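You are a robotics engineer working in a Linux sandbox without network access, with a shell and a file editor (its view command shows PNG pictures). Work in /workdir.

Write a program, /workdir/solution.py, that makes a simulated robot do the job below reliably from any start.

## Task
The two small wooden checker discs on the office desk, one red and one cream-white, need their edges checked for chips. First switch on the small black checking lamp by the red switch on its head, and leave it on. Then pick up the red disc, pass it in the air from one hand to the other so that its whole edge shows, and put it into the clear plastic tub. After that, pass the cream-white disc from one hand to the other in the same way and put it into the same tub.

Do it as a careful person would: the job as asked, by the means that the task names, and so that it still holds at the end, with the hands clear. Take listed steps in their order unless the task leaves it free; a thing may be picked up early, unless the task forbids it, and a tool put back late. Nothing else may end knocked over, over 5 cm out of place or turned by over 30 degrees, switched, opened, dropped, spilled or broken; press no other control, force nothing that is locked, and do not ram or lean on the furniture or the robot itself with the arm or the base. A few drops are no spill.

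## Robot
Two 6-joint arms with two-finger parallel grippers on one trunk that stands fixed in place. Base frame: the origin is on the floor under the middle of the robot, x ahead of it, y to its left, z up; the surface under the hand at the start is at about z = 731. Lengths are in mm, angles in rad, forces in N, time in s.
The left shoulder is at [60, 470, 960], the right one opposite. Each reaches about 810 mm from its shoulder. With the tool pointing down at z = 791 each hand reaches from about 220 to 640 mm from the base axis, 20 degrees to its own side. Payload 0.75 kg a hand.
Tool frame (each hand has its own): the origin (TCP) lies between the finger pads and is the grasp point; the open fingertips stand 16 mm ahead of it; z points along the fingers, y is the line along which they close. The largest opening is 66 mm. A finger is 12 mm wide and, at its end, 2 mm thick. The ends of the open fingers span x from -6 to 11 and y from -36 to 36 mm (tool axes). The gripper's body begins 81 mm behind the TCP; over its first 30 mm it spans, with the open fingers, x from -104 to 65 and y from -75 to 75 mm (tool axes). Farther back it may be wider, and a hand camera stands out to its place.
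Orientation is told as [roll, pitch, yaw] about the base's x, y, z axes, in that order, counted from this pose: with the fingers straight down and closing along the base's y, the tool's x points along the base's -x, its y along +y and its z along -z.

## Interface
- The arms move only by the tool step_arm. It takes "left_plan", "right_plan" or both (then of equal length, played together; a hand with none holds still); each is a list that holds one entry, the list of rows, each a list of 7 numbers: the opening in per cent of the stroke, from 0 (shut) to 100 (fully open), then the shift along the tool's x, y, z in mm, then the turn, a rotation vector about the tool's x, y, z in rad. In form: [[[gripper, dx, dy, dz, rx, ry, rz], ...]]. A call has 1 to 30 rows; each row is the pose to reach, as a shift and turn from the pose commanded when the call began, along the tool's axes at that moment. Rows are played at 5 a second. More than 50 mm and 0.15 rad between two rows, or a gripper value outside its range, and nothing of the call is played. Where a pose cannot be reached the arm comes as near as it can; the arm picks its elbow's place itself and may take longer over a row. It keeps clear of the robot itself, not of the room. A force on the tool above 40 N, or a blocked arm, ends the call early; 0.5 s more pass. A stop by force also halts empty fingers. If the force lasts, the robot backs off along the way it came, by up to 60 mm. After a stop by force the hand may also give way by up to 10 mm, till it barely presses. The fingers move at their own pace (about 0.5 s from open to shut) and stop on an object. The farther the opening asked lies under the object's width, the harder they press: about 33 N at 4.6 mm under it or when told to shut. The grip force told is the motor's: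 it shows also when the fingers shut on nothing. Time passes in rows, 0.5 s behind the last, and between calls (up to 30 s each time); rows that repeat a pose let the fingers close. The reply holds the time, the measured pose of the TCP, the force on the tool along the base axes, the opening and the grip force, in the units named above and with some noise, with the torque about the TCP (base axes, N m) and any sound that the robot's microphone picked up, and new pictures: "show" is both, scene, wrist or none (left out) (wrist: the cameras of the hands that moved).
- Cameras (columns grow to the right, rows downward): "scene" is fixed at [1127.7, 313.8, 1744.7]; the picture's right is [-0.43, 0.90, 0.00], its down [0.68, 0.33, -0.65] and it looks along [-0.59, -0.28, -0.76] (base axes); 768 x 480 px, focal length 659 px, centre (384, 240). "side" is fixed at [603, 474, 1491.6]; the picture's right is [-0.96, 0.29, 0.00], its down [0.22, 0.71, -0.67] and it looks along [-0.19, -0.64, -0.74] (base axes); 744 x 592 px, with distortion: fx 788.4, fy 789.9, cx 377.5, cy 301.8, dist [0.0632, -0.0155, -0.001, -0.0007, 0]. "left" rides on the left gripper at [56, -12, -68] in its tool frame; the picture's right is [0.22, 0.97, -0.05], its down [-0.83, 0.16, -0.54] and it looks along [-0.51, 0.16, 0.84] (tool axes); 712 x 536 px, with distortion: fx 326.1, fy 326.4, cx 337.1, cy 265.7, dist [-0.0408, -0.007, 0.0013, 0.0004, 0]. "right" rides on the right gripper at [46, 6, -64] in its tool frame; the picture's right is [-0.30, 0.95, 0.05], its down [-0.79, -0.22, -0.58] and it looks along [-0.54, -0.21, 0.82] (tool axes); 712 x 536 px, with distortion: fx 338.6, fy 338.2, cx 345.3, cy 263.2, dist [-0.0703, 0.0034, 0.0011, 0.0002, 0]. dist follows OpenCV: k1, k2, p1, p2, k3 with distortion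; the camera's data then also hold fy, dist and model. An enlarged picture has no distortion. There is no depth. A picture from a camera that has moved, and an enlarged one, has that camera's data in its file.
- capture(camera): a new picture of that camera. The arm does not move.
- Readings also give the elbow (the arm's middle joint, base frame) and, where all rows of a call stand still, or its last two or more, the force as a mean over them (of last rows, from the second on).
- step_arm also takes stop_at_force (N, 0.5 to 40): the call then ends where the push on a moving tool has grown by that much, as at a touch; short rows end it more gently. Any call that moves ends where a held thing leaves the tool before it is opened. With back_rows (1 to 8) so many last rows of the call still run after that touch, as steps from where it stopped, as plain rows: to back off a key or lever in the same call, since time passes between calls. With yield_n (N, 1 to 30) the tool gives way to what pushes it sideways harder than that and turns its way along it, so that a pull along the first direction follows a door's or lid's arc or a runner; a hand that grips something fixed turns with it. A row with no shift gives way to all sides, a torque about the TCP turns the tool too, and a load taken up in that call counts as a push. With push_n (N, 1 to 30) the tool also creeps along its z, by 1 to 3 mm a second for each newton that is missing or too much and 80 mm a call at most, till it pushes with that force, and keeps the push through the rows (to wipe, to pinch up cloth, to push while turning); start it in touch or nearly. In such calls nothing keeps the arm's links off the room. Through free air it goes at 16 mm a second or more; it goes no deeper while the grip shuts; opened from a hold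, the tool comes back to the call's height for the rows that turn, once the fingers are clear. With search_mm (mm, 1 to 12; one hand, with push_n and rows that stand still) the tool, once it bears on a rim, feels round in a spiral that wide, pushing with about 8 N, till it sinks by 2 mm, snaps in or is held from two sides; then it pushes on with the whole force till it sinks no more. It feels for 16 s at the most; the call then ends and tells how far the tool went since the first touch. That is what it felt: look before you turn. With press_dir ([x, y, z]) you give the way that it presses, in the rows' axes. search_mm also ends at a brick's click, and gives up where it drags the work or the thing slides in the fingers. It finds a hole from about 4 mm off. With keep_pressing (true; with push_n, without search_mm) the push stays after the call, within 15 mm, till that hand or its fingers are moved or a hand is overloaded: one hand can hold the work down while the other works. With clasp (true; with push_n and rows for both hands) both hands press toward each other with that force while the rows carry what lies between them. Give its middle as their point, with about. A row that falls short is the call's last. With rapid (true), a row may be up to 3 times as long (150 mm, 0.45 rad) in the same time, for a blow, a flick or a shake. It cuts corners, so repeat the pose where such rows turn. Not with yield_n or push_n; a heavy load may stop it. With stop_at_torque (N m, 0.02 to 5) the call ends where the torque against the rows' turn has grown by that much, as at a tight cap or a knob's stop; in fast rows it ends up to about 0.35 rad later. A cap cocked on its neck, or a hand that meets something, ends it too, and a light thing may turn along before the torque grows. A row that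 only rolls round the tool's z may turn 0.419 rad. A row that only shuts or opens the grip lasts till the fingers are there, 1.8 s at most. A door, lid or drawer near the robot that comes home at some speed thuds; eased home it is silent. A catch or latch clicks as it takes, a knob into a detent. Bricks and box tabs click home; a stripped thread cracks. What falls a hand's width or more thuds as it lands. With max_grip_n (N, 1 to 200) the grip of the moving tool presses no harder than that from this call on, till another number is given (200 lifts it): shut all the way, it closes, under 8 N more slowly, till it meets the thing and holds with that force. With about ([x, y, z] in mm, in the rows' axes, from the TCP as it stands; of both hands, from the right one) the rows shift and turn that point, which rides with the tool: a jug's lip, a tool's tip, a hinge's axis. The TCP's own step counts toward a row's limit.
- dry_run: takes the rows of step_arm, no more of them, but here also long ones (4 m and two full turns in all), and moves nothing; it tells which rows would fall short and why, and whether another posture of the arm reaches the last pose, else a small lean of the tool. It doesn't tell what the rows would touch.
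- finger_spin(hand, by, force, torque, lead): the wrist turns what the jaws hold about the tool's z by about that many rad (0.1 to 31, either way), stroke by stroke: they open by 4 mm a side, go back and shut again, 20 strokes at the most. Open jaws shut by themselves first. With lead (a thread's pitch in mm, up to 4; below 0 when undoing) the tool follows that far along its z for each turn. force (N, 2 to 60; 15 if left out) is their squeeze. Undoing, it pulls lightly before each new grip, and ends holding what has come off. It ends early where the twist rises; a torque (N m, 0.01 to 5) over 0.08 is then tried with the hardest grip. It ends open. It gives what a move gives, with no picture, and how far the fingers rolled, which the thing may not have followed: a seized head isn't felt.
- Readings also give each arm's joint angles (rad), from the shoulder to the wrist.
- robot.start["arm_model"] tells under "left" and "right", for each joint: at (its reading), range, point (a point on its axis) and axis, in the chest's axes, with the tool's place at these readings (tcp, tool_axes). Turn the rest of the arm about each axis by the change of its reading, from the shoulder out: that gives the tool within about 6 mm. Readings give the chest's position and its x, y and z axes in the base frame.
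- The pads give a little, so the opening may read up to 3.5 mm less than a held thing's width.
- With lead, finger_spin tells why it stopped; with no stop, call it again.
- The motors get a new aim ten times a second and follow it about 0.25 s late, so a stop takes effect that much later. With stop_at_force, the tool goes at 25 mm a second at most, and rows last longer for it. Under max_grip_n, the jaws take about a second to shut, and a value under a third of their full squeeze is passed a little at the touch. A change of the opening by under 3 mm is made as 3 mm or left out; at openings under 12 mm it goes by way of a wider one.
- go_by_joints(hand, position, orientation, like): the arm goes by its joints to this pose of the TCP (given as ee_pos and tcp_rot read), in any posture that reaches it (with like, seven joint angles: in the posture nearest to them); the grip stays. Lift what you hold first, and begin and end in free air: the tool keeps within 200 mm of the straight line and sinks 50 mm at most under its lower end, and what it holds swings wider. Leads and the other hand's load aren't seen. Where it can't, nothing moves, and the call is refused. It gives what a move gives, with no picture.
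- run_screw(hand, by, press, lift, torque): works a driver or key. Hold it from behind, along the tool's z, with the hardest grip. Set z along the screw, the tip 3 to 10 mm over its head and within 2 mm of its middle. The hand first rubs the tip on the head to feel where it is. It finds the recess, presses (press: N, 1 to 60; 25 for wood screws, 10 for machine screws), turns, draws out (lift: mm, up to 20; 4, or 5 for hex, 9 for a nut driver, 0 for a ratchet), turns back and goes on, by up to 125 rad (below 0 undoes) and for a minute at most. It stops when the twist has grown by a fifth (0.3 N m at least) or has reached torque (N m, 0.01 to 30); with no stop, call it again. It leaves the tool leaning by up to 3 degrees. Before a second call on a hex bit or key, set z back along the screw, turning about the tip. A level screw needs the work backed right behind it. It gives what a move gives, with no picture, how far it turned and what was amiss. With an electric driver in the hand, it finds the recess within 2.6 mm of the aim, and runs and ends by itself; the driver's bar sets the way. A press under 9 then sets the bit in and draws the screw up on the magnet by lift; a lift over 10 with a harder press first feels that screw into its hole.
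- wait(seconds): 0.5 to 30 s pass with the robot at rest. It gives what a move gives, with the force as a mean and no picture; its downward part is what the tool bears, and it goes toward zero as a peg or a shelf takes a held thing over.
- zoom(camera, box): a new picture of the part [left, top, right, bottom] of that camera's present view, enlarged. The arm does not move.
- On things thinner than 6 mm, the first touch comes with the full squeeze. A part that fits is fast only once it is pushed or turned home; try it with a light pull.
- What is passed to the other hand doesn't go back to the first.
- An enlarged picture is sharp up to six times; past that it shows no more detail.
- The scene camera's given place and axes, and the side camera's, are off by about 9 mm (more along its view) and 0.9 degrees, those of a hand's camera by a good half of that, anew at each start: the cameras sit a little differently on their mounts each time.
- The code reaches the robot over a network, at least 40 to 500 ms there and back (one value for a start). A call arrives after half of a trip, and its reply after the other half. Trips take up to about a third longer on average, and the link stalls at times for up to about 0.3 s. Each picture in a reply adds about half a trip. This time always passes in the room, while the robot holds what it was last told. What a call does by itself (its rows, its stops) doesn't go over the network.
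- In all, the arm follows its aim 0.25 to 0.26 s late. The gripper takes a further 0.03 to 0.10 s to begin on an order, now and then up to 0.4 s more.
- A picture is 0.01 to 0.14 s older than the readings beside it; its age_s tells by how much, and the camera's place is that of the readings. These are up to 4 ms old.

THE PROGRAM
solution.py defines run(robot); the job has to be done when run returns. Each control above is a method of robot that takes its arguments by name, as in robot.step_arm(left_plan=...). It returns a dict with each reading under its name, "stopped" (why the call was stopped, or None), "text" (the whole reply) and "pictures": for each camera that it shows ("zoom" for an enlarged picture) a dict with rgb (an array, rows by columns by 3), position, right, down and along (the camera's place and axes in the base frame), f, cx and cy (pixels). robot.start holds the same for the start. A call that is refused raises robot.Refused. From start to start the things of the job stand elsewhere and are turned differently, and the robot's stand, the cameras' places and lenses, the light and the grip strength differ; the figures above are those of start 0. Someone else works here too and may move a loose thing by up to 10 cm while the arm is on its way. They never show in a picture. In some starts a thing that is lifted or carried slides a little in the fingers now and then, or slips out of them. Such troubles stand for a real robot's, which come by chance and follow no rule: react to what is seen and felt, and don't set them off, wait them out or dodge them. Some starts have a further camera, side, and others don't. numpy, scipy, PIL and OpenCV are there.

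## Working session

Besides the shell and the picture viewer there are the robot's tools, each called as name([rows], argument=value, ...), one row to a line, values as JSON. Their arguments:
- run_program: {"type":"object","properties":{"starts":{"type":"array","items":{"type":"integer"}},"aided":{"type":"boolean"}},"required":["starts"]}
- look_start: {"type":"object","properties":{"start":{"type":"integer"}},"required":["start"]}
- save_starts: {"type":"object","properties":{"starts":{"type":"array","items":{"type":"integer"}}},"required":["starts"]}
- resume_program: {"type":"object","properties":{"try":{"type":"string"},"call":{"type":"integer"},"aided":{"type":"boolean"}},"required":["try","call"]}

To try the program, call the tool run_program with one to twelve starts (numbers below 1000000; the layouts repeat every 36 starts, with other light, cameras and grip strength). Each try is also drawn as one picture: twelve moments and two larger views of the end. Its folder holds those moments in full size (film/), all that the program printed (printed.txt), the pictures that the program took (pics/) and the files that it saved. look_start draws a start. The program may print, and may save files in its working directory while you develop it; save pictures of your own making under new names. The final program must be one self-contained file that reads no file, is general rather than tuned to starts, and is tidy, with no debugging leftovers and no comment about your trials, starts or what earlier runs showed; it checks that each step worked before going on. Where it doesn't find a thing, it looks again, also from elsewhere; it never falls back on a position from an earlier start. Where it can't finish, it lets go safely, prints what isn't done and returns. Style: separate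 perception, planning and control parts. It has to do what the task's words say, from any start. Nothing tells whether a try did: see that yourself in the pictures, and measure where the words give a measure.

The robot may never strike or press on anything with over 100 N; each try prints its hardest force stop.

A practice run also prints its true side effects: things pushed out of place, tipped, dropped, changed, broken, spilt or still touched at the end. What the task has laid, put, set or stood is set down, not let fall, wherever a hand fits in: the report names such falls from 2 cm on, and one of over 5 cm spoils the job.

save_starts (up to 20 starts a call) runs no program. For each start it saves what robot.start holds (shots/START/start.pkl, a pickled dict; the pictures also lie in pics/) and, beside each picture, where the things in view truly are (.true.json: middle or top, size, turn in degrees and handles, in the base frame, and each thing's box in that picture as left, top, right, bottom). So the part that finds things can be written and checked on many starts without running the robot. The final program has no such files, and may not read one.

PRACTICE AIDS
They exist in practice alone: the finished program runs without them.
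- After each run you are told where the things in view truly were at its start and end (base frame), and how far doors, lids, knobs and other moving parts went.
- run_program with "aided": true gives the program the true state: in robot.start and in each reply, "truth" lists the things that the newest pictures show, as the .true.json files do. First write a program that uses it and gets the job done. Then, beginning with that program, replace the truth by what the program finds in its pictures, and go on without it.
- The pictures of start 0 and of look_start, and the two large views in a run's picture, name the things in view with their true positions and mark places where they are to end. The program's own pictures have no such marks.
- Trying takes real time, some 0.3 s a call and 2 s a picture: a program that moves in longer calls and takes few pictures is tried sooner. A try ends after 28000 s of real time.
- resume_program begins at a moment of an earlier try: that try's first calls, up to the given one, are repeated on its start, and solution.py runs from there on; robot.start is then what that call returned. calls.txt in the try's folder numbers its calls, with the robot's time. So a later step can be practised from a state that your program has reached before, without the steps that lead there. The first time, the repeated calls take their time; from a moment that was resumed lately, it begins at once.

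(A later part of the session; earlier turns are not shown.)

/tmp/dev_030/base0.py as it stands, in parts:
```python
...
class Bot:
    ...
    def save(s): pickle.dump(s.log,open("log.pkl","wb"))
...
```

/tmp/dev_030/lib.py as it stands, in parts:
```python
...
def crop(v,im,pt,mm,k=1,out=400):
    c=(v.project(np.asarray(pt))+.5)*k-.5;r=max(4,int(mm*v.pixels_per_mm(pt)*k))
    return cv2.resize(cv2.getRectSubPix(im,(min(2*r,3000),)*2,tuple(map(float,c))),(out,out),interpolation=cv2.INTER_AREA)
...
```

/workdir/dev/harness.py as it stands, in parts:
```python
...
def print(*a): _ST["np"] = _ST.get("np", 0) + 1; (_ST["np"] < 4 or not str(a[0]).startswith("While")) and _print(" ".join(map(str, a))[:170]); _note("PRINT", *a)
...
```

View /workdir/runs/034_start329033/film.png

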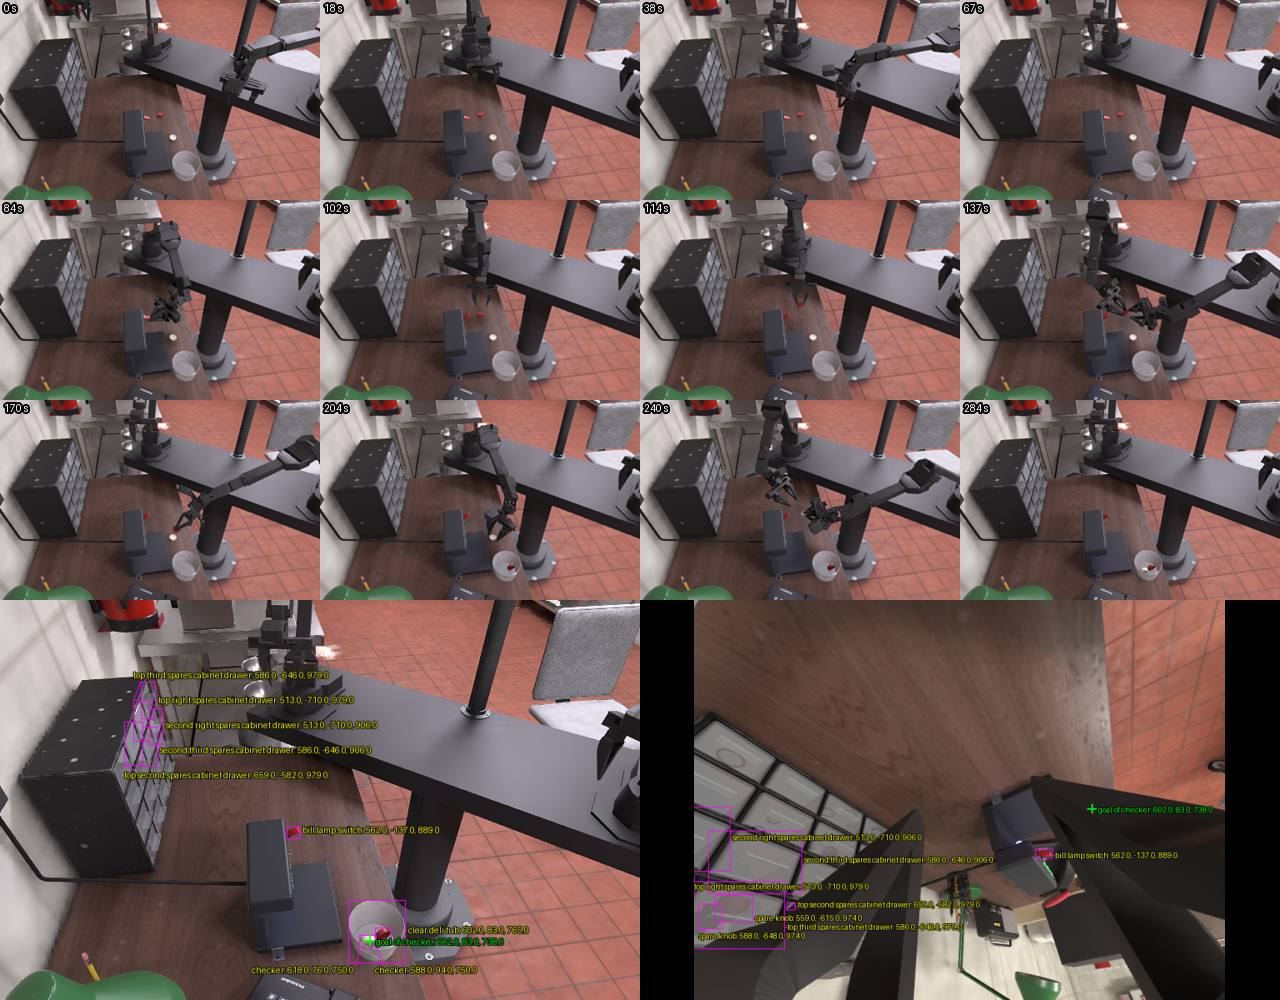

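run_program(starts=[277533,582566,697335,434860,593153,785430,264298,821042,438147,159475,399668,625497])

```text
start 277533: the program ran to its end; ended at 323 s after 128 calls; force stops 0; side effects: none; picture: runs/035_start277533/film.png
truly, at the start (base frame, mm): bill lamp switch middle [594.0, -33.0, 875.0], turned to -25.0 degrees (shut -25.0, open 25.0); checker middle [413.0, -276.0, 734.0], turned -75.0 degrees; clear deli tub middle [671.0, 269.0, 763.0], turned 101.0 degrees; checker middle [446.0, -104.0, 734.0], turned 97.0 degrees
truly, at the end (base frame, mm): bill lamp switch middle [594.0, -33.0, 887.0], turned to 25.0 degrees (shut -25.0, open 25.0); checker middle [685.0, 280.0, 749.0], turned -34.0 degrees; clear deli tub middle [671.0, 269.0, 763.0], turned 101.0 degrees; checker middle [673.0, 260.0, 738.0], turned 19.0 degrees; top right spares cabinet drawer middle [618.0, -608.0, 977.0], slid to 0.0 (shut 0.0, open 125.0); rubber foot middle [603.0, -595.0, 895.0], turned -100.0 degrees; second right spares cabinet drawer middle [618.0, -608.0, 904.0], slid to 0.0 (shut 0.0, open 125.0); top third spares cabinet drawer middle [682.0, -535.0, 977.0], slid to 0.0 (shut 0.0, open 125.0); spare knob middle [684.0, -537.0, 972.0], turned -99.0 degrees
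truly, parts that move: bill lamp switch turns from -25 (shut) to 25 (open) degrees: -25 at the start, -25 to 25 on the way, 25 at the end; top office desk drawer slides from 0 (shut) to 525 (open) mm: 0 at the start, 0 to 0 on the way, 0 at the end; second second spares cabinet drawer slides from 0 (shut) to 125 (open) mm: 0 at the start, 0 to 0 on the way, 0 at the end; second third spares cabinet drawer slides from 0 (shut) to 125 (open) mm: 0 at the start, 0 to 0 on the way, 0 at the end; top second spares cabinet drawer slides from 0 (shut) to 125 (open) mm: 0 at the start, 0 to 0 on the way, 0 at the end; top third spares cabinet drawer slides from 0 (shut) to 125 (open) mm: 0 at the start, 0 to 0 on the way, 0 at the end; top left spares cabinet drawer slides from 0 (shut) to 125 (open) mm: 0 at the start, 0 to 0 on the way, 0 at the end; second left spares cabinet drawer slides from 0 (shut) to 125 (open) mm: 0 at the start, 0 to 0 on the way, 0 at the end
The lamp is on and both discs are in the tub.

start 582566: the program ran to its end; ended at 324 s after 142 calls; force stops 0; side effects: none; picture: runs/035_start582566/film.png
truly, at the start (base frame, mm): bill lamp switch middle [489.0, 413.0, 873.0], turned to -25.0 degrees (shut -25.0, open 25.0); checker middle [512.0, 107.0, 732.0], turned 151.0 degrees; clear deli tub middle [339.0, 777.0, 761.0], turned 175.0 degrees; checker middle [407.0, 234.0, 732.0], turned 78.0 degrees
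truly, at the end (base frame, mm): bill lamp switch middle [489.0, 413.0, 885.0], turned to 25.0 degrees (shut -25.0, open 25.0); checker middle [336.0, 756.0, 749.0], turned -99.0 degrees; clear deli tub middle [339.0, 777.0, 761.0], turned 175.0 degrees; checker middle [351.0, 797.0, 749.0], turned 39.0 degrees
truly, parts that move: bill lamp switch turns from -25 (shut) to 25 (open) degrees: -25 at the start, -25 to 25 on the way, 25 at the end; top office desk drawer slides from 0 (shut) to 525 (open) mm: 0 at the start, 0 to 0 on the way, 0 at the end; top right spares cabinet drawer slides from 0 (shut) to 125 (open) mm: 0 at the start, 0 to 0 on the way, 0 at the end; second right spares cabinet drawer slides from 0 (shut) to 125 (open) mm: 0 at the start, 0 to 0 on the way, 0 at the end; top left spares cabinet drawer slides from 0 (shut) to 125 (open) mm: 0 at the start, 0 to 0 on the way, 0 at the end; top second spares cabinet drawer slides from 0 (shut) to 125 (open) mm: 0 at the start, 0 to 0 on the way, 0 at the end; second left spares cabinet drawer slides from 0 (shut) to 125 (open) mm: 0 at the start, 0 to 0 on the way, 0 at the end; second second spares cabinet drawer slides from 0 (shut) to 125 (open) mm: 0 at the start, 0 to 0 on the way, 0 at the end
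The lamp is on and both discs are in the tub.

start 697335: the program ran to its end; ended at 286 s after 123 calls; force stops 0; side effects: none; picture: runs/035_start697335/film.png
truly, at the start (base frame, mm): bill lamp switch middle [625.0, -92.0, 872.0], turned to -25.0 degrees (shut -25.0, open 25.0); checker middle [455.0, -237.0, 730.0], turned -42.0 degrees; clear deli tub middle [710.0, 204.0, 760.0], turned 150.0 degrees; checker middle [410.0, -107.0, 730.0], turned -162.0 degrees
truly, at the end (base frame, mm): bill lamp switch middle [625.0, -92.0, 884.0], turned to 25.0 degrees (shut -25.0, open 25.0); checker middle [722.0, 212.0, 734.0], turned 155.0 degrees; clear deli tub middle [710.0, 205.0, 760.0], turned 149.0 degrees; checker middle [695.0, 221.0, 740.0], turned -51.0 degrees; top right spares cabinet drawer middle [586.0, -666.0, 974.0], slid to 0.0 (shut 0.0, open 125.0); rubber foot middle [572.0, -651.0, 892.0], turned -107.0 degrees; top third spares cabinet drawer middle [657.0, -600.0, 974.0], slid to 0.0 (shut 0.0, open 125.0); second right spares cabinet drawer middle [586.0, -666.0, 901.0], slid to 0.0 (shut 0.0, open 125.0)
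truly, parts that move: bill lamp switch turns from -25 (shut) to 25 (open) degrees: -25 at the start, -25 to 25 on the way, 25 at the end; top office desk drawer slides from 0 (shut) to 525 (open) mm: 0 at the start, 0 to 0 on the way, 0 at the end; top left spares cabinet drawer slides from 0 (shut) to 125 (open) mm: 0 at the start, 0 to 0 on the way, 0 at the end; second left spares cabinet drawer slides from 0 (shut) to 125 (open) mm: 0 at the start, 0 to 0 on the way, 0 at the end; third second spares cabinet drawer slides from 0 (shut) to 125 (open) mm: 0 at the start, 0 to 0 on the way, 0 at the end; top right spares cabinet drawer slides from 0 (shut) to 125 (open) mm: 0 at the start, 0 to 0 on the way, 0 at the end; desk phone zero key slides from 0 (shut) to 2 (open) mm: -0 at the start, -0 to -0 on the way, -0 at the end; desk phone nine key slides from 0 (shut) to 2 (open) mm: -0 at the start, -0 to -0 on the way, -0 at the end
The lamp is on and both discs are in the tub.

start 434860: the program ran to its end; ended at 316 s after 139 calls; force stops 1, the hardest at 40 N; side effects: none; picture: runs/035_start434860/film.png
truly, at the start (base frame, mm): bill lamp switch middle [601.0, -78.0, 875.0], turned to -25.0 degrees (shut -25.0, open 25.0); checker middle [386.0, -306.0, 734.0], turned -131.0 degrees; clear deli tub middle [721.0, 231.0, 763.0], turned 145.0 degrees; checker middle [482.0, -110.0, 734.0], turned -142.0 degrees
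truly, at the end (base frame, mm): bill lamp switch middle [601.0, -78.0, 887.0], turned to 25.0 degrees (shut -25.0, open 25.0); checker middle [702.0, 240.0, 748.0], turned -28.0 degrees; clear deli tub middle [722.0, 230.0, 763.0], turned 145.0 degrees; checker middle [742.0, 216.0, 738.0], turned 39.0 degrees; spare knob middle [579.0, -565.0, 972.0], turned -168.0 degrees; top right spares cabinet drawer middle [550.0, -651.0, 977.0], slid to 0.0 (shut 0.0, open 125.0); rubber foot middle [536.0, -636.0, 895.0], turned -108.0 degrees; top third spares cabinet drawer middle [623.0, -587.0, 977.0], slid to 0.0 (shut 0.0, open 125.0); second right spares cabinet drawer middle [550.0, -651.0, 904.0], slid to 0.0 (shut 0.0, open 125.0); spare knob middle [624.0, -590.0, 972.0], turned -106.0 degrees; second third spares cabinet drawer middle [623.0, -587.0, 904.0], slid to 0.0 (shut 0.0, open 125.0); rubber foot middle [565.0, -668.0, 895.0], turned -170.0 degrees; third right spares cabinet drawer middle [550.0, -651.0, 831.0], slid to 0.0 (shut 0.0, open 125.0)
truly, parts that move: bill lamp switch turns from -25 (shut) to 25 (open) degrees: -25 at the start, -25 to 25 on the way, 25 at the end; top office desk drawer slides from 0 (shut) to 525 (open) mm: 0 at the start, 0 to 0 on the way, 0 at the end; top second spares cabinet drawer slides from 0 (shut) to 125 (open) mm: 0 at the start, 0 to 0 on the way, 0 at the end; second second spares cabinet drawer slides from 0 (shut) to 125 (open) mm: 0 at the start, 0 to 0 on the way, 0 at the end; top left spares cabinet drawer slides from 0 (shut) to 125 (open) mm: 0 at the start, 0 to 0 on the way, 0 at the end; top third spares cabinet drawer slides from 0 (shut) to 125 (open) mm: 0 at the start, 0 to 0 on the way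, 0 at the end; second left spares cabinet drawer slides from 0 (shut) to 125 (open) mm: 0 at the start, 0 to 0 on the way, 0 at the end; second third spares cabinet drawer slides from 0 (shut) to 125 (open) mm: 0 at the start, 0 to 0 on the way, 0 at the end
The lamp is on and both discs are in the tub.

start 593153: the program ran to its end; ended at 283 s after 129 calls; force stops 2, the hardest at 40 N; side effects: none; picture: runs/035_start593153/film.png
truly, at the start (base frame, mm): bill lamp switch middle [608.0, -64.0, 875.0], turned to -25.0 degrees (shut -25.0, open 25.0); checker middle [296.0, -287.0, 734.0], turned -33.0 degrees; clear deli tub middle [693.0, 229.0, 762.0], turned -146.0 degrees; checker middle [349.0, -106.0, 734.0], turned 85.0 degrees
truly, at the end (base frame, mm): bill lamp switch middle [608.0, -64.0, 887.0], turned to 25.0 degrees (shut -25.0, open 25.0); checker middle [712.0, 234.0, 751.0], turned 145.0 degrees; clear deli tub middle [693.0, 229.0, 762.0], turned -146.0 degrees; checker middle [690.0, 223.0, 751.0], turned 158.0 degrees; spare knob middle [637.0, -526.0, 972.0], turned -174.0 degrees; top right spares cabinet drawer middle [580.0, -639.0, 977.0], slid to 0.0 (shut 0.0, open 125.0); rubber foot middle [566.0, -624.0, 895.0], turned -105.0 degrees; top third spares cabinet drawer middle [651.0, -572.0, 977.0], slid to 0.0 (shut 0.0, open 125.0); second right spares cabinet drawer middle [580.0, -639.0, 904.0], slid to 0.0 (shut 0.0, open 125.0); second third spares cabinet drawer middle [651.0, -572.0, 904.0], slid to 0.0 (shut 0.0, open 125.0)
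truly, parts that move: bill lamp switch turns from -25 (shut) to 25 (open) degrees: -25 at the start, -25 to 25 on the way, 25 at the end; top office desk drawer slides from 0 (shut) to 525 (open) mm: 0 at the start, 0 to 0 on the way, 0 at the end; top third spares cabinet drawer slides from 0 (shut) to 125 (open) mm: 0 at the start, 0 to 0 on the way, 0 at the end; top second spares cabinet drawer slides from 0 (shut) to 125 (open) mm: 0 at the start, 0 to 0 on the way, 0 at the end; second third spares cabinet drawer slides from 0 (shut) to 125 (open) mm: 0 at the start, 0 to 0 on the way, 0 at the end; second second spares cabinet drawer slides from 0 (shut) to 125 (open) mm: 0 at the start, 0 to 0 on the way, 0 at the end; top right spares cabinet drawer slides from 0 (shut) to 125 (open) mm: 0 at the start, 0 to 0 on the way, 0 at the end; second right spares cabinet drawer slides from 0 (shut) to 125 (open) mm: 0 at the start, 0 to 0 on the way, 0 at the end
The lamp is on and both discs are in the tub.

start 785430: the program ran to its end; ended at 299 s after 125 calls; force stops 0; side effects: none; picture: runs/035_start785430/film.png
truly, at the start (base frame, mm): bill lamp switch middle [518.0, 299.0, 879.0], turned to -25.0 degrees (shut -25.0, open 25.0); checker middle [358.0, 4.0, 738.0], turned -170.0 degrees; clear deli tub middle [398.0, 606.0, 767.0], turned -111.0 degrees; checker middle [558.0, 109.0, 738.0], turned 38.0 degrees; desk phone zero key middle [574.0, 583.0, 772.0], slid to -0.0 (shut 0.0, open 2.0); desk phone nine key middle [601.0, 575.0, 777.0], slid to -0.0 (shut 0.0, open 2.0); handset middle [556.0, 685.0, 799.0], turned -60.0 degrees
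truly, at the end (base frame, mm): bill lamp switch middle [518.0, 299.0, 891.0], turned to 25.0 degrees (shut -25.0, open 25.0); checker middle [378.0, 594.0, 754.0], turned 23.0 degrees; clear deli tub middle [398.0, 606.0, 767.0], turned -111.0 degrees; checker middle [401.0, 610.0, 754.0], turned -5.0 degrees
truly, parts that move: bill lamp switch turns from -25 (shut) to 25 (open) degrees: -25 at the start, -25 to 25 on the way, 25 at the end; desk phone zero key slides from 0 (shut) to 2 (open) mm: -0 at the start, -0 to -0 on the way, -0 at the end; desk phone nine key slides from 0 (shut) to 2 (open) mm: -0 at the start, -0 to -0 on the way, -0 at the end; top office desk drawer slides from 0 (shut) to 525 (open) mm: 0 at the start, 0 to 0 on the way, 0 at the end; top right spares cabinet drawer slides from 0 (shut) to 125 (open) mm: 0 at the start, 0 to 0 on the way, 0 at the end; second right spares cabinet drawer slides from 0 (shut) to 125 (open) mm: 0 at the start, 0 to 0 on the way, 0 at the end; top third spares cabinet drawer slides from 0 (shut) to 125 (open) mm: 0 at the start, 0 to 0 on the way, 0 at the end; second third spares cabinet drawer slides from 0 (shut) to 125 (open) mm: 0 at the start, 0 to 0 on the way, 0 at the end
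The lamp is on and both discs are in the tub.

start 264298: the program ran to its end; ended at 289 s after 123 calls; force stops 0; side effects: none; picture: runs/035_start264298/film.png
truly, at the start (base frame, mm): bill lamp switch middle [574.0, -13.0, 880.0], turned to -25.0 degrees (shut -25.0, open 25.0); checker middle [482.0, -172.0, 738.0], turned -35.0 degrees; clear deli tub middle [550.0, 199.0, 767.0], turned -56.0 degrees; checker middle [391.0, -31.0, 738.0], turned 130.0 degrees
truly, at the end (base frame, mm): bill lamp switch middle [574.0, -13.0, 892.0], turned to 25.0 degrees (shut -25.0, open 25.0); checker middle [554.0, 193.0, 753.0], turned 29.0 degrees; clear deli tub middle [550.0, 199.0, 767.0], turned -56.0 degrees; checker middle [541.0, 215.0, 753.0], turned 119.0 degrees; spare knob middle [638.0, -503.0, 976.0], turned -135.0 degrees; top right spares cabinet drawer middle [616.0, -587.0, 982.0], slid to 0.0 (shut 0.0, open 125.0); rubber foot middle [600.0, -574.0, 899.0], turned 81.0 degrees; second right spares cabinet drawer middle [616.0, -587.0, 909.0], slid to 0.0 (shut 0.0, open 125.0); top third spares cabinet drawer middle [678.0, -512.0, 982.0], slid to 0.0 (shut 0.0, open 125.0); second third spares cabinet drawer middle [678.0, -512.0, 909.0], slid to 0.0 (shut 0.0, open 125.0); rubber foot middle [634.0, -601.0, 899.0], turned -161.0 degrees
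truly, parts that move: bill lamp switch turns from -25 (shut) to 25 (open) degrees: -25 at the start, -25 to 25 on the way, 25 at the end; top office desk drawer slides from 0 (shut) to 525 (open) mm: 0 at the start, 0 to 0 on the way, 0 at the end; second second spares cabinet drawer slides from 0 (shut) to 125 (open) mm: 0 at the start, 0 to 0 on the way, 0 at the end; top second spares cabinet drawer slides from 0 (shut) to 125 (open) mm: 0 at the start, 0 to 0 on the way, 0 at the end; second third spares cabinet drawer slides from 0 (shut) to 125 (open) mm: 0 at the start, 0 to 0 on the way, 0 at the end; top third spares cabinet drawer slides from 0 (shut) to 125 (open) mm: 0 at the start, 0 to 0 on the way, 0 at the end; top left spares cabinet drawer slides from 0 (shut) to 125 (open) mm: 0 at the start, 0 to 0 on the way, 0 at the end; second left spares cabinet drawer slides from 0 (shut) to 125 (open) mm: 0 at the start, 0 to 0 on the way, 0 at the end
The lamp is on and both discs are in the tub.

start 821042: the program ran to its end; ended at 264 s after 119 calls; force stops 0; side effects: none; picture: runs/035_start821042/film.png
truly, at the start (base frame, mm): bill lamp switch middle [534.0, -100.0, 877.0], turned to -25.0 degrees (shut -25.0, open 25.0); checker middle [316.0, -203.0, 735.0], turned 67.0 degrees; clear deli tub middle [706.0, 267.0, 766.0], turned -45.0 degrees; checker middle [336.0, -135.0, 735.0], turned 1.0 degrees; hose fitting middle [693.0, -446.0, 903.0], turned -68.0 degrees; top office desk drawer middle [345.0, -356.0, 600.0], slid to 0.0 (shut 0.0, open 525.0)
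truly, at the end (base frame, mm): bill lamp switch middle [534.0, -100.0, 889.0], turned to 25.0 degrees (shut -25.0, open 25.0); checker middle [704.0, 267.0, 751.0], turned 162.0 degrees; clear deli tub middle [705.0, 267.0, 766.0], turned -45.0 degrees; checker middle [675.0, 263.0, 751.0], turned 122.0 degrees; top right spares cabinet drawer middle [528.0, -675.0, 979.0], slid to 0.0 (shut 0.0, open 125.0); top third spares cabinet drawer middle [596.0, -605.0, 979.0], slid to 0.0 (shut 0.0, open 125.0); rubber foot middle [514.0, -661.0, 897.0], turned 77.0 degrees; spare knob middle [598.0, -607.0, 974.0], turned -102.0 degrees; second right spares cabinet drawer middle [528.0, -675.0, 906.0], slid to 0.0 (shut 0.0, open 125.0); second third spares cabinet drawer middle [596.0, -605.0, 906.0], slid to 0.0 (shut 0.0, open 125.0); top second spares cabinet drawer middle [664.0, -536.0, 979.0], slid to 0.0 (shut 0.0, open 125.0); tap washer middle [582.0, -591.0, 818.0], turned 152.0 degrees; second second spares cabinet drawer middle [664.0, -536.0, 906.0], slid to 0.0 (shut 0.0, open 125.0)
truly, parts that move: bill lamp switch turns from -25 (shut) to 25 (open) degrees: -25 at the start, -25 to 25 on the way, 25 at the end; top office desk drawer slides from 0 (shut) to 525 (open) mm: 0 at the start, 0 to 0 on the way, 0 at the end; top second spares cabinet drawer slides from 0 (shut) to 125 (open) mm: 0 at the start, 0 to 0 on the way, 0 at the end; top left spares cabinet drawer slides from 0 (shut) to 125 (open) mm: 0 at the start, 0 to 0 on the way, 0 at the end; second second spares cabinet drawer slides from 0 (shut) to 125 (open) mm: 0 at the start, 0 to 0 on the way, 0 at the end; second left spares cabinet drawer slides from 0 (shut) to 125 (open) mm: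 0 at the start, 0 to 0 on the way, 0 at the end; top third spares cabinet drawer slides from 0 (shut) to 125 (open) mm: 0 at the start, 0 to 0 on the way, 0 at the end; third second spares cabinet drawer slides from 0 (shut) to 125 (open) mm: 0 at the start, 0 to 0 on the way, 0 at the end
The lamp is on and both discs are in the tub.

start 438147: the program ran to its end; ended at 303 s after 119 calls; force stops 0; side effects: none; picture: runs/035_start438147/film.png
truly, at the start (base frame, mm): bill lamp switch middle [577.0, -72.0, 872.0], turned to -25.0 degrees (shut -25.0, open 25.0); checker middle [332.0, -303.0, 730.0], turned 99.0 degrees; clear deli tub middle [708.0, 290.0, 758.0], turned 11.0 degrees; checker middle [556.0, -136.0, 730.0], turned -37.0 degrees
truly, at the end (base frame, mm): bill lamp switch middle [577.0, -72.0, 883.0], turned to 25.0 degrees (shut -25.0, open 25.0); checker middle [687.0, 294.0, 746.0], turned 175.0 degrees; clear deli tub middle [710.0, 290.0, 758.0], turned 11.0 degrees; checker middle [732.0, 294.0, 746.0], turned -178.0 degrees; spare knob middle [616.0, -549.0, 968.0], turned -157.0 degrees; top right spares cabinet drawer middle [579.0, -647.0, 973.0], slid to 0.0 (shut 0.0, open 125.0); rubber foot middle [564.0, -633.0, 891.0], turned -103.0 degrees; top third spares cabinet drawer middle [646.0, -577.0, 973.0], slid to 0.0 (shut 0.0, open 125.0); second right spares cabinet drawer middle [579.0, -647.0, 900.0], slid to 0.0 (shut 0.0, open 125.0); second third spares cabinet drawer middle [646.0, -577.0, 900.0], slid to 0.0 (shut 0.0, open 125.0)
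truly, parts that move: bill lamp switch turns from -25 (shut) to 25 (open) degrees: -25 at the start, -25 to 25 on the way, 25 at the end; top office desk drawer slides from 0 (shut) to 525 (open) mm: 0 at the start, 0 to 0 on the way, 0 at the end; top second spares cabinet drawer slides from 0 (shut) to 125 (open) mm: 0 at the start, 0 to 0 on the way, 0 at the end; second second spares cabinet drawer slides from 0 (shut) to 125 (open) mm: 0 at the start, 0 to 0 on the way, 0 at the end; top third spares cabinet drawer slides from 0 (shut) to 125 (open) mm: 0 at the start, 0 to 0 on the way, 0 at the end; second third spares cabinet drawer slides from 0 (shut) to 125 (open) mm: 0 at the start, 0 to 0 on the way, 0 at the end; third second spares cabinet drawer slides from 0 (shut) to 125 (open) mm: 0 at the start, 0 to 0 on the way, 0 at the end; third third spares cabinet drawer slides from 0 (shut) to 125 (open) mm: 0 at the start, 0 to 0 on the way, 0 at the end
The lamp is on and both discs are in the tub.

start 159475: the program ran to its end; ended at 279 s after 129 calls; force stops 1, the hardest at 40 N; side effects: none; picture: runs/035_start159475/film.png
truly, at the start (base frame, mm): bill lamp switch middle [597.0, -29.0, 873.0], turned to -25.0 degrees (shut -25.0, open 25.0); checker middle [416.0, -87.0, 732.0], turned 140.0 degrees; clear deli tub middle [602.0, 218.0, 762.0], turned -30.0 degrees; checker middle [474.0, -214.0, 732.0], turned 79.0 degrees
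truly, at the end (base frame, mm): bill lamp switch middle [597.0, -29.0, 885.0], turned to 25.0 degrees (shut -25.0, open 25.0); checker middle [603.0, 219.0, 748.0], turned -169.0 degrees; clear deli tub middle [602.0, 218.0, 762.0], turned -30.0 degrees; checker middle [616.0, 190.0, 748.0], turned -166.0 degrees; top right spares cabinet drawer middle [635.0, -603.0, 975.0], slid to 0.0 (shut 0.0, open 125.0); rubber foot middle [619.0, -590.0, 893.0], turned -99.0 degrees
truly, parts that move: bill lamp switch turns from -25 (shut) to 25 (open) degrees: -25 at the start, -25 to 25 on the way, 25 at the end; top office desk drawer slides from 0 (shut) to 525 (open) mm: 0 at the start, 0 to 0 on the way, 0 at the end; top second spares cabinet drawer slides from 0 (shut) to 125 (open) mm: 0 at the start, 0 to 0 on the way, 0 at the end; second second spares cabinet drawer slides from 0 (shut) to 125 (open) mm: 0 at the start, 0 to 0 on the way, 0 at the end; top third spares cabinet drawer slides from 0 (shut) to 125 (open) mm: 0 at the start, 0 to 0 on the way, 0 at the end; top left spares cabinet drawer slides from 0 (shut) to 125 (open) mm: 0 at the start, 0 to 0 on the way, 0 at the end; second third spares cabinet drawer slides from 0 (shut) to 125 (open) mm: 0 at the start, 0 to 0 on the way, 0 at the end; second left spares cabinet drawer slides from 0 (shut) to 125 (open) mm: 0 at the start, 0 to 0 on the way, 0 at the end
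The lamp is on and both discs are in the tub.

start 399668: the program ran to its end; ended at 302 s after 124 calls; force stops 0; side effects: none; picture: runs/035_start399668/film.png
truly, at the start (base frame, mm): bill lamp switch middle [585.0, -110.0, 876.0], turned to -25.0 degrees (shut -25.0, open 25.0); checker middle [312.0, -197.0, 735.0], turned 134.0 degrees; clear deli tub middle [684.0, 176.0, 765.0], turned 134.0 degrees; checker middle [434.0, -66.0, 735.0], turned 155.0 degrees
truly, at the end (base frame, mm): bill lamp switch middle [585.0, -110.0, 888.0], turned to 25.0 degrees (shut -25.0, open 25.0); checker middle [663.0, 186.0, 750.0], turned 156.0 degrees; clear deli tub middle [686.0, 176.0, 765.0], turned 134.0 degrees; checker middle [709.0, 174.0, 739.0], turned 7.0 degrees; top right spares cabinet drawer middle [542.0, -684.0, 978.0], slid to 0.0 (shut 0.0, open 125.0); top third spares cabinet drawer middle [614.0, -619.0, 978.0], slid to 0.0 (shut 0.0, open 125.0); second right spares cabinet drawer middle [542.0, -684.0, 905.0], slid to 0.0 (shut 0.0, open 125.0); second third spares cabinet drawer middle [614.0, -619.0, 905.0], slid to 0.0 (shut 0.0, open 125.0)
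truly, parts that move: bill lamp switch turns from -25 (shut) to 25 (open) degrees: -25 at the start, -25 to 25 on the way, 25 at the end; top office desk drawer slides from 0 (shut) to 525 (open) mm: 0 at the start, 0 to 0 on the way, 0 at the end; top second spares cabinet drawer slides from 0 (shut) to 125 (open) mm: 0 at the start, 0 to 0 on the way, 0 at the end; top left spares cabinet drawer slides from 0 (shut) to 125 (open) mm: 0 at the start, 0 to 0 on the way, 0 at the end; second second spares cabinet drawer slides from 0 (shut) to 125 (open) mm: 0 at the start, 0 to 0 on the way, 0 at the end; second left spares cabinet drawer slides from 0 (shut) to 125 (open) mm: 0 at the start, 0 to 0 on the way, 0 at the end; top right spares cabinet drawer slides from 0 (shut) to 125 (open) mm: 0 at the start, 0 to 0 on the way, 0 at the end; top third spares cabinet drawer slides from 0 (shut) to 125 (open) mm: 0 at the start, 0 to 0 on the way, 0 at the end
The lamp is on and both discs are in the tub.

start 625497: the program ran to its end; ended at 290 s after 138 calls; force stops 2, the hardest at 40 N; side effects: none; picture: runs/035_start625497/film.png
truly, at the start (base frame, mm): bill lamp switch middle [599.0, -85.0, 875.0], turned to -25.0 degrees (shut -25.0, open 25.0); checker middle [319.0, -143.0, 733.0], turned -161.0 degrees; clear deli tub middle [742.0, 239.0, 762.0], turned 171.0 degrees; checker middle [537.0, -180.0, 733.0], turned -161.0 degrees; spare knob middle [615.0, -551.0, 971.0], turned -148.0 degrees; top office desk drawer middle [390.0, -325.0, 598.0], slid to 0.0 (shut 0.0, open 525.0)
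truly, at the end (base frame, mm): bill lamp switch middle [599.0, -85.0, 887.0], turned to 25.0 degrees (shut -25.0, open 25.0); checker middle [747.0, 220.0, 737.0], turned 98.0 degrees; clear deli tub middle [740.0, 240.0, 762.0], turned 170.0 degrees; checker middle [733.0, 254.0, 737.0], turned -90.0 degrees; top right spares cabinet drawer middle [547.0, -658.0, 977.0], slid to 0.0 (shut 0.0, open 125.0); rubber foot middle [533.0, -643.0, 894.0], turned -108.0 degrees; top third spares cabinet drawer middle [620.0, -594.0, 977.0], slid to 0.0 (shut 0.0, open 125.0); second right spares cabinet drawer middle [547.0, -658.0, 904.0], slid to 0.0 (shut 0.0, open 125.0); second third spares cabinet drawer middle [620.0, -594.0, 904.0], slid to 0.0 (shut 0.0, open 125.0); rubber foot middle [562.0, -675.0, 894.0], turned 10.0 degrees; third right spares cabinet drawer middle [547.0, -658.0, 831.0], slid to 0.0 (shut 0.0, open 125.0)
truly, parts that move: bill lamp switch turns from -25 (shut) to 25 (open) degrees: -25 at the start, -25 to 25 on the way, 25 at the end; top office desk drawer slides from 0 (shut) to 525 (open) mm: 0 at the start, 0 to 0 on the way, 0 at the end; top second spares cabinet drawer slides from 0 (shut) to 125 (open) mm: 0 at the start, 0 to 0 on the way, 0 at the end; top left spares cabinet drawer slides from 0 (shut) to 125 (open) mm: 0 at the start, 0 to 0 on the way, 0 at the end; second second spares cabinet drawer slides from 0 (shut) to 125 (open) mm: 0 at the start, 0 to 0 on the way, 0 at the end; second left spares cabinet drawer slides from 0 (shut) to 125 (open) mm: 0 at the start, 0 to 0 on the way, 0 at the end; top third spares cabinet drawer slides from 0 (shut) to 125 (open) mm: 0 at the start, 0 to 0 on the way, 0 at the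 end; second third spares cabinet drawer slides from 0 (shut) to 125 (open) mm: 0 at the start, 0 to 0 on the way, 0 at the end
The lamp is on and both discs are in the tub.
```

```bash
cd /workdir && head -5 runs/035_start593153/calls.txt | cut -c1-220; for s in 034_start913152 034_start329033 035_start434860 035_start593153 035_start159475 035_start625497; do echo "== $s"; grep -n -i -E "stopp|force stop|blocked" runs/$s/calls.txt | cut -c1-260 | head -8; done; echo; for d in runs/035_*; do echo "$d: $(cat $d/printed.txt | tr '\n' '|')  pics: $(ls $d/pics/*.png 2>/dev/null | wc -l)"; done; ls runs/035_start593153/pics | head -100 | tr '\n' ' '; ls runs/035_start593153/film
```

```text
1 0.9 s go_by_joints
2 1.7 s go_by_joints
3 5.7 s step_arm
4 10.1 s step_arm
5 10.9 s step_arm
== 034_start913152
== 034_start329033
== 035_start434860
== 035_start593153
== 035_start159475
== 035_start625497

runs/035_start159475: The lamp is on and both discs are in the tub.|  pics: 40
runs/035_start264298: The lamp is on and both discs are in the tub.|  pics: 40
runs/035_start277533: The lamp is on and both discs are in the tub.|  pics: 40
runs/035_start399668: The lamp is on and both discs are in the tub.|  pics: 42
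runs/035_start434860: The lamp is on and both discs are in the tub.|  pics: 40
runs/035_start438147: The lamp is on and both discs are in the tub.|  pics: 41
runs/035_start582566: The lamp is on and both discs are in the tub.|  pics: 46
runs/035_start593153: The lamp is on and both discs are in the tub.|  pics: 40
runs/035_start625497: The lamp is on and both discs are in the tub.|  pics: 40
runs/035_start697335: The lamp is on and both discs are in the tub.|  pics: 40
runs/035_start785430: The lamp is on and both discs are in the tub.|  pics: 42
runs/035_start821042: The lamp is on and both discs are in the tub.|  pics: 40
000_left.json 000_left.png 000_right.json 000_right.png 000_scene.json 000_scene.png 000_side.json 000_side.png 006_right.json 006_right.png 009_right.json 009_right.png 012_right.json 012_right.png 014_right.json 014_right.png 017_right.json 017_right.png 021_left.json 021_left.png 023_left.json 023_left.png 026_left.json 026_left.png 028_left.json 028_left.png 031_left.json 031_left.png 034_left.json 034_left.png 036_left.json 036_left.png 039_left.json 039_left.png 041_left.json 041_left.png 058_left.json 058_left.png 060_left.json 060_left.png 065_right.json 065_right.png 076_left.json 076_left.png 077_right.json 077_right.png 080_left.json 080_left.png 081_right.json 081_right.png 090_left.json 090_left.png 091_right.json 091_right.png 097_left.json 097_left.png 106_left.json 106_left.png 108_left.json 108_left.png 112_right.json 112_right.png 122_left.json 122_left.png 123_right.json 123_right.png 126_left.json 126_left.png 127_right.json 127_right.png 135_left.json 135_left.png 136_right.json 136_right.png 141_left.json 141_left.png 155_left.json 155_left.png 157_left.json 157_left.png 00_0s.png
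01_17s.png
02_30s.png
03_61s.png
04_81s.png
05_99s.png
06_113s.png
07_139s.png
08_175s.png
09_211s.png
10_235s.png
11_283s.png
```

View /workdir/runs/035_start593153/film.png

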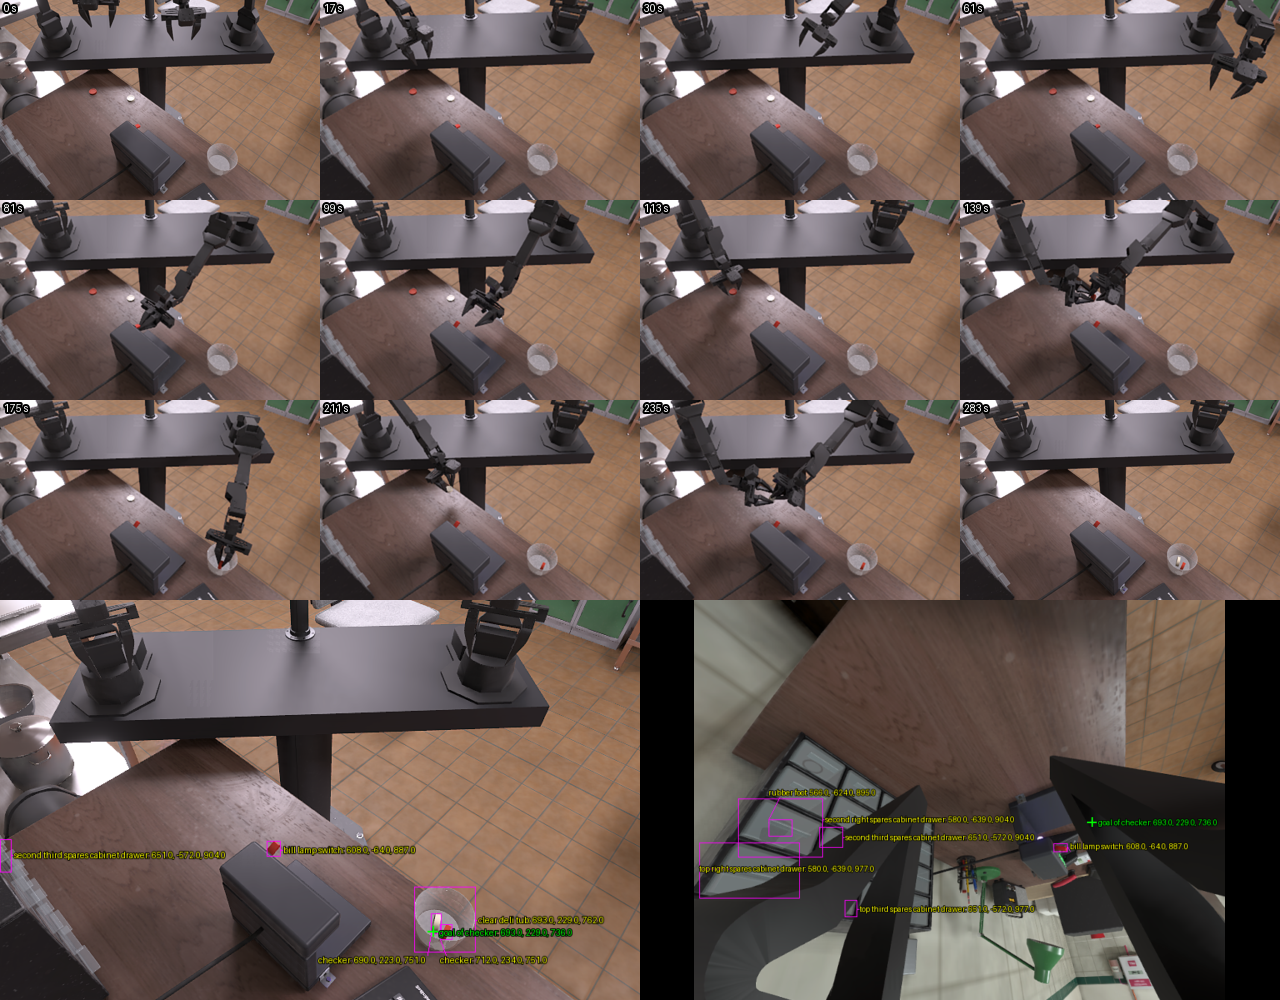

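View /workdir/runs/035_start625497/film.png

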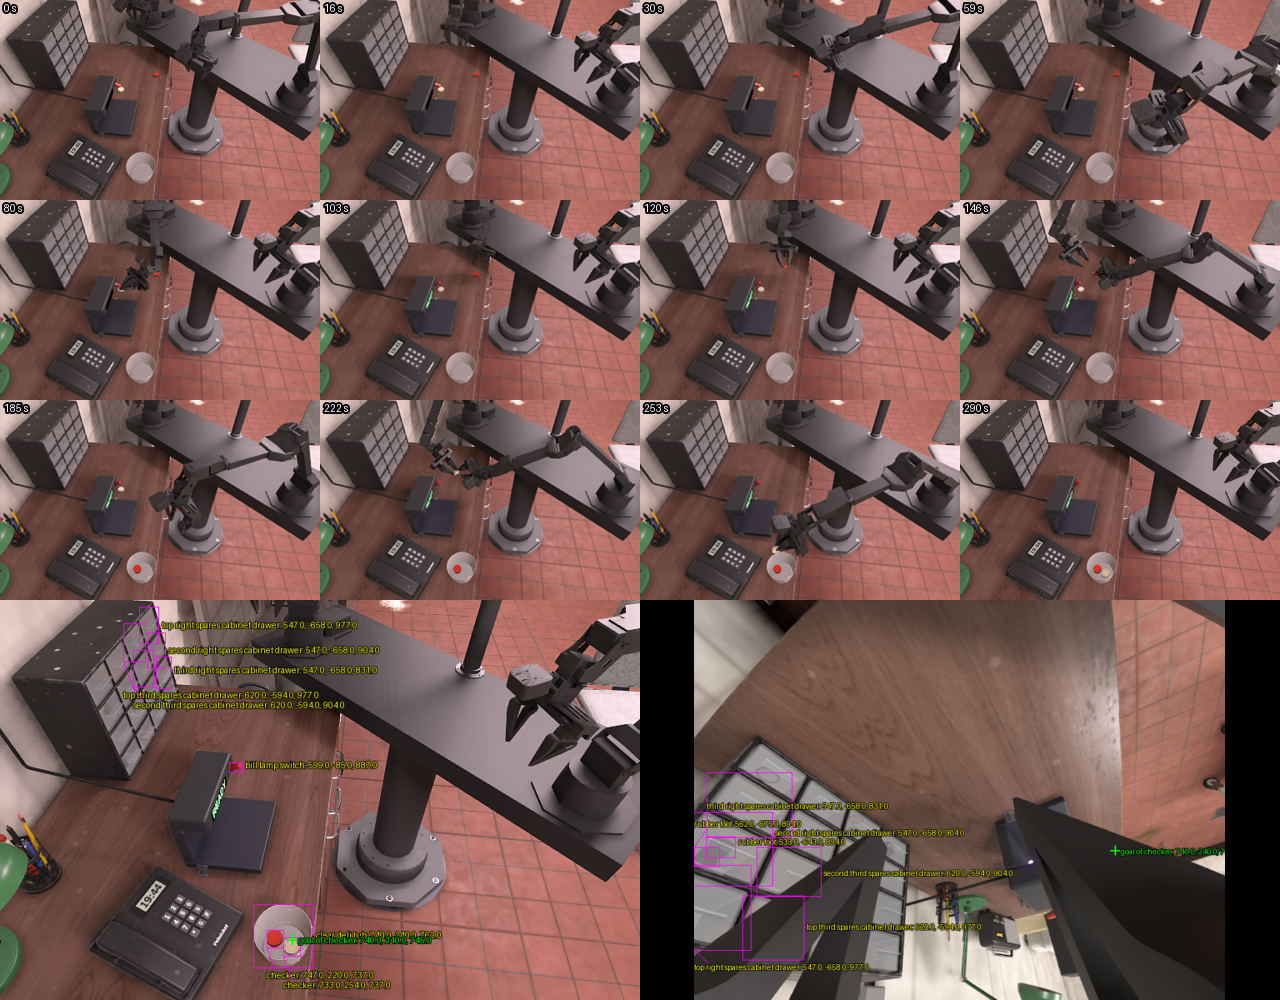

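```bash
cd /workdir && cat > /tmp/mont.py <<'E'
import glob,os,sys,re
from PIL import Image,ImageDraw
for run in ('034','035'):
    ds=sorted(glob.glob(f'runs/{run}_start*'))
    W,H=160,120
    M=Image.new('RGB',(W*8,H*len(ds)))
    for r,d in enumerate(ds):
        ps=sorted(glob.glob(d+'/pics/*.png'))
        it=[(int(os.path.basename(p)[:3]),os.path.basename(p)[4:-4],p) for p in ps]
        it=[x for x in it if x[0]>0]
        pairs=[(a,b) for a,b in zip(it,it[1:]) if b[0]==a[0]+1 and {a[1],b[1]}=={'left','right'}]
        groups=[]
        for p in pairs:
            if groups and p[0][0]-groups[-1][-1][0][0]<20: groups[-1].append(p)
            else: groups.append([p])
        print(d,[len(g) for g in groups])
        c=0
        for g in groups[:2]:
            for pr in (g[0],g[-1]):
                for x in sorted(pr,key=lambda x:x[1],reverse=True):
                    im=Image.open(x[2]).convert('RGB').crop((180,100,540,370)).resize((W,H))
                    ImageDraw.Draw(im).text((2,2),f'{d[-6:]} {x[0]} {x[1]}',fill=(255,255,0))
                    M.paste(im,(c*W,r*H)); c+=1
    M.save(f'/tmp/hand_{run}.png')
E
python3 /tmp/mont.py
```

```text
runs/034_start178219 [3, 3]
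runs/034_start205189 [3, 3]
runs/034_start329033 [3, 2]
runs/034_start437781 [2, 3]
runs/034_start445328 [3, 3]
runs/034_start566938 [1, 2]
runs/034_start693272 [2, 3]
runs/034_start769261 [3, 3]
runs/034_start878803 [2, 3]
runs/034_start909564 [3, 3]
runs/034_start913152 [3, 3]
runs/034_start958475 [3, 2]
runs/035_start159475 [3, 2]
runs/035_start264298 [3, 3]
runs/035_start277533 [2, 2]
runs/035_start399668 [3, 3]
runs/035_start434860 [3, 3]
runs/035_start438147 [3, 3]
runs/035_start582566 [3, 2]
runs/035_start593153 [3, 3]
runs/035_start625497 [2, 3]
runs/035_start697335 [3, 3]
runs/035_start785430 [3, 3]
runs/035_start821042 [3, 3]
```

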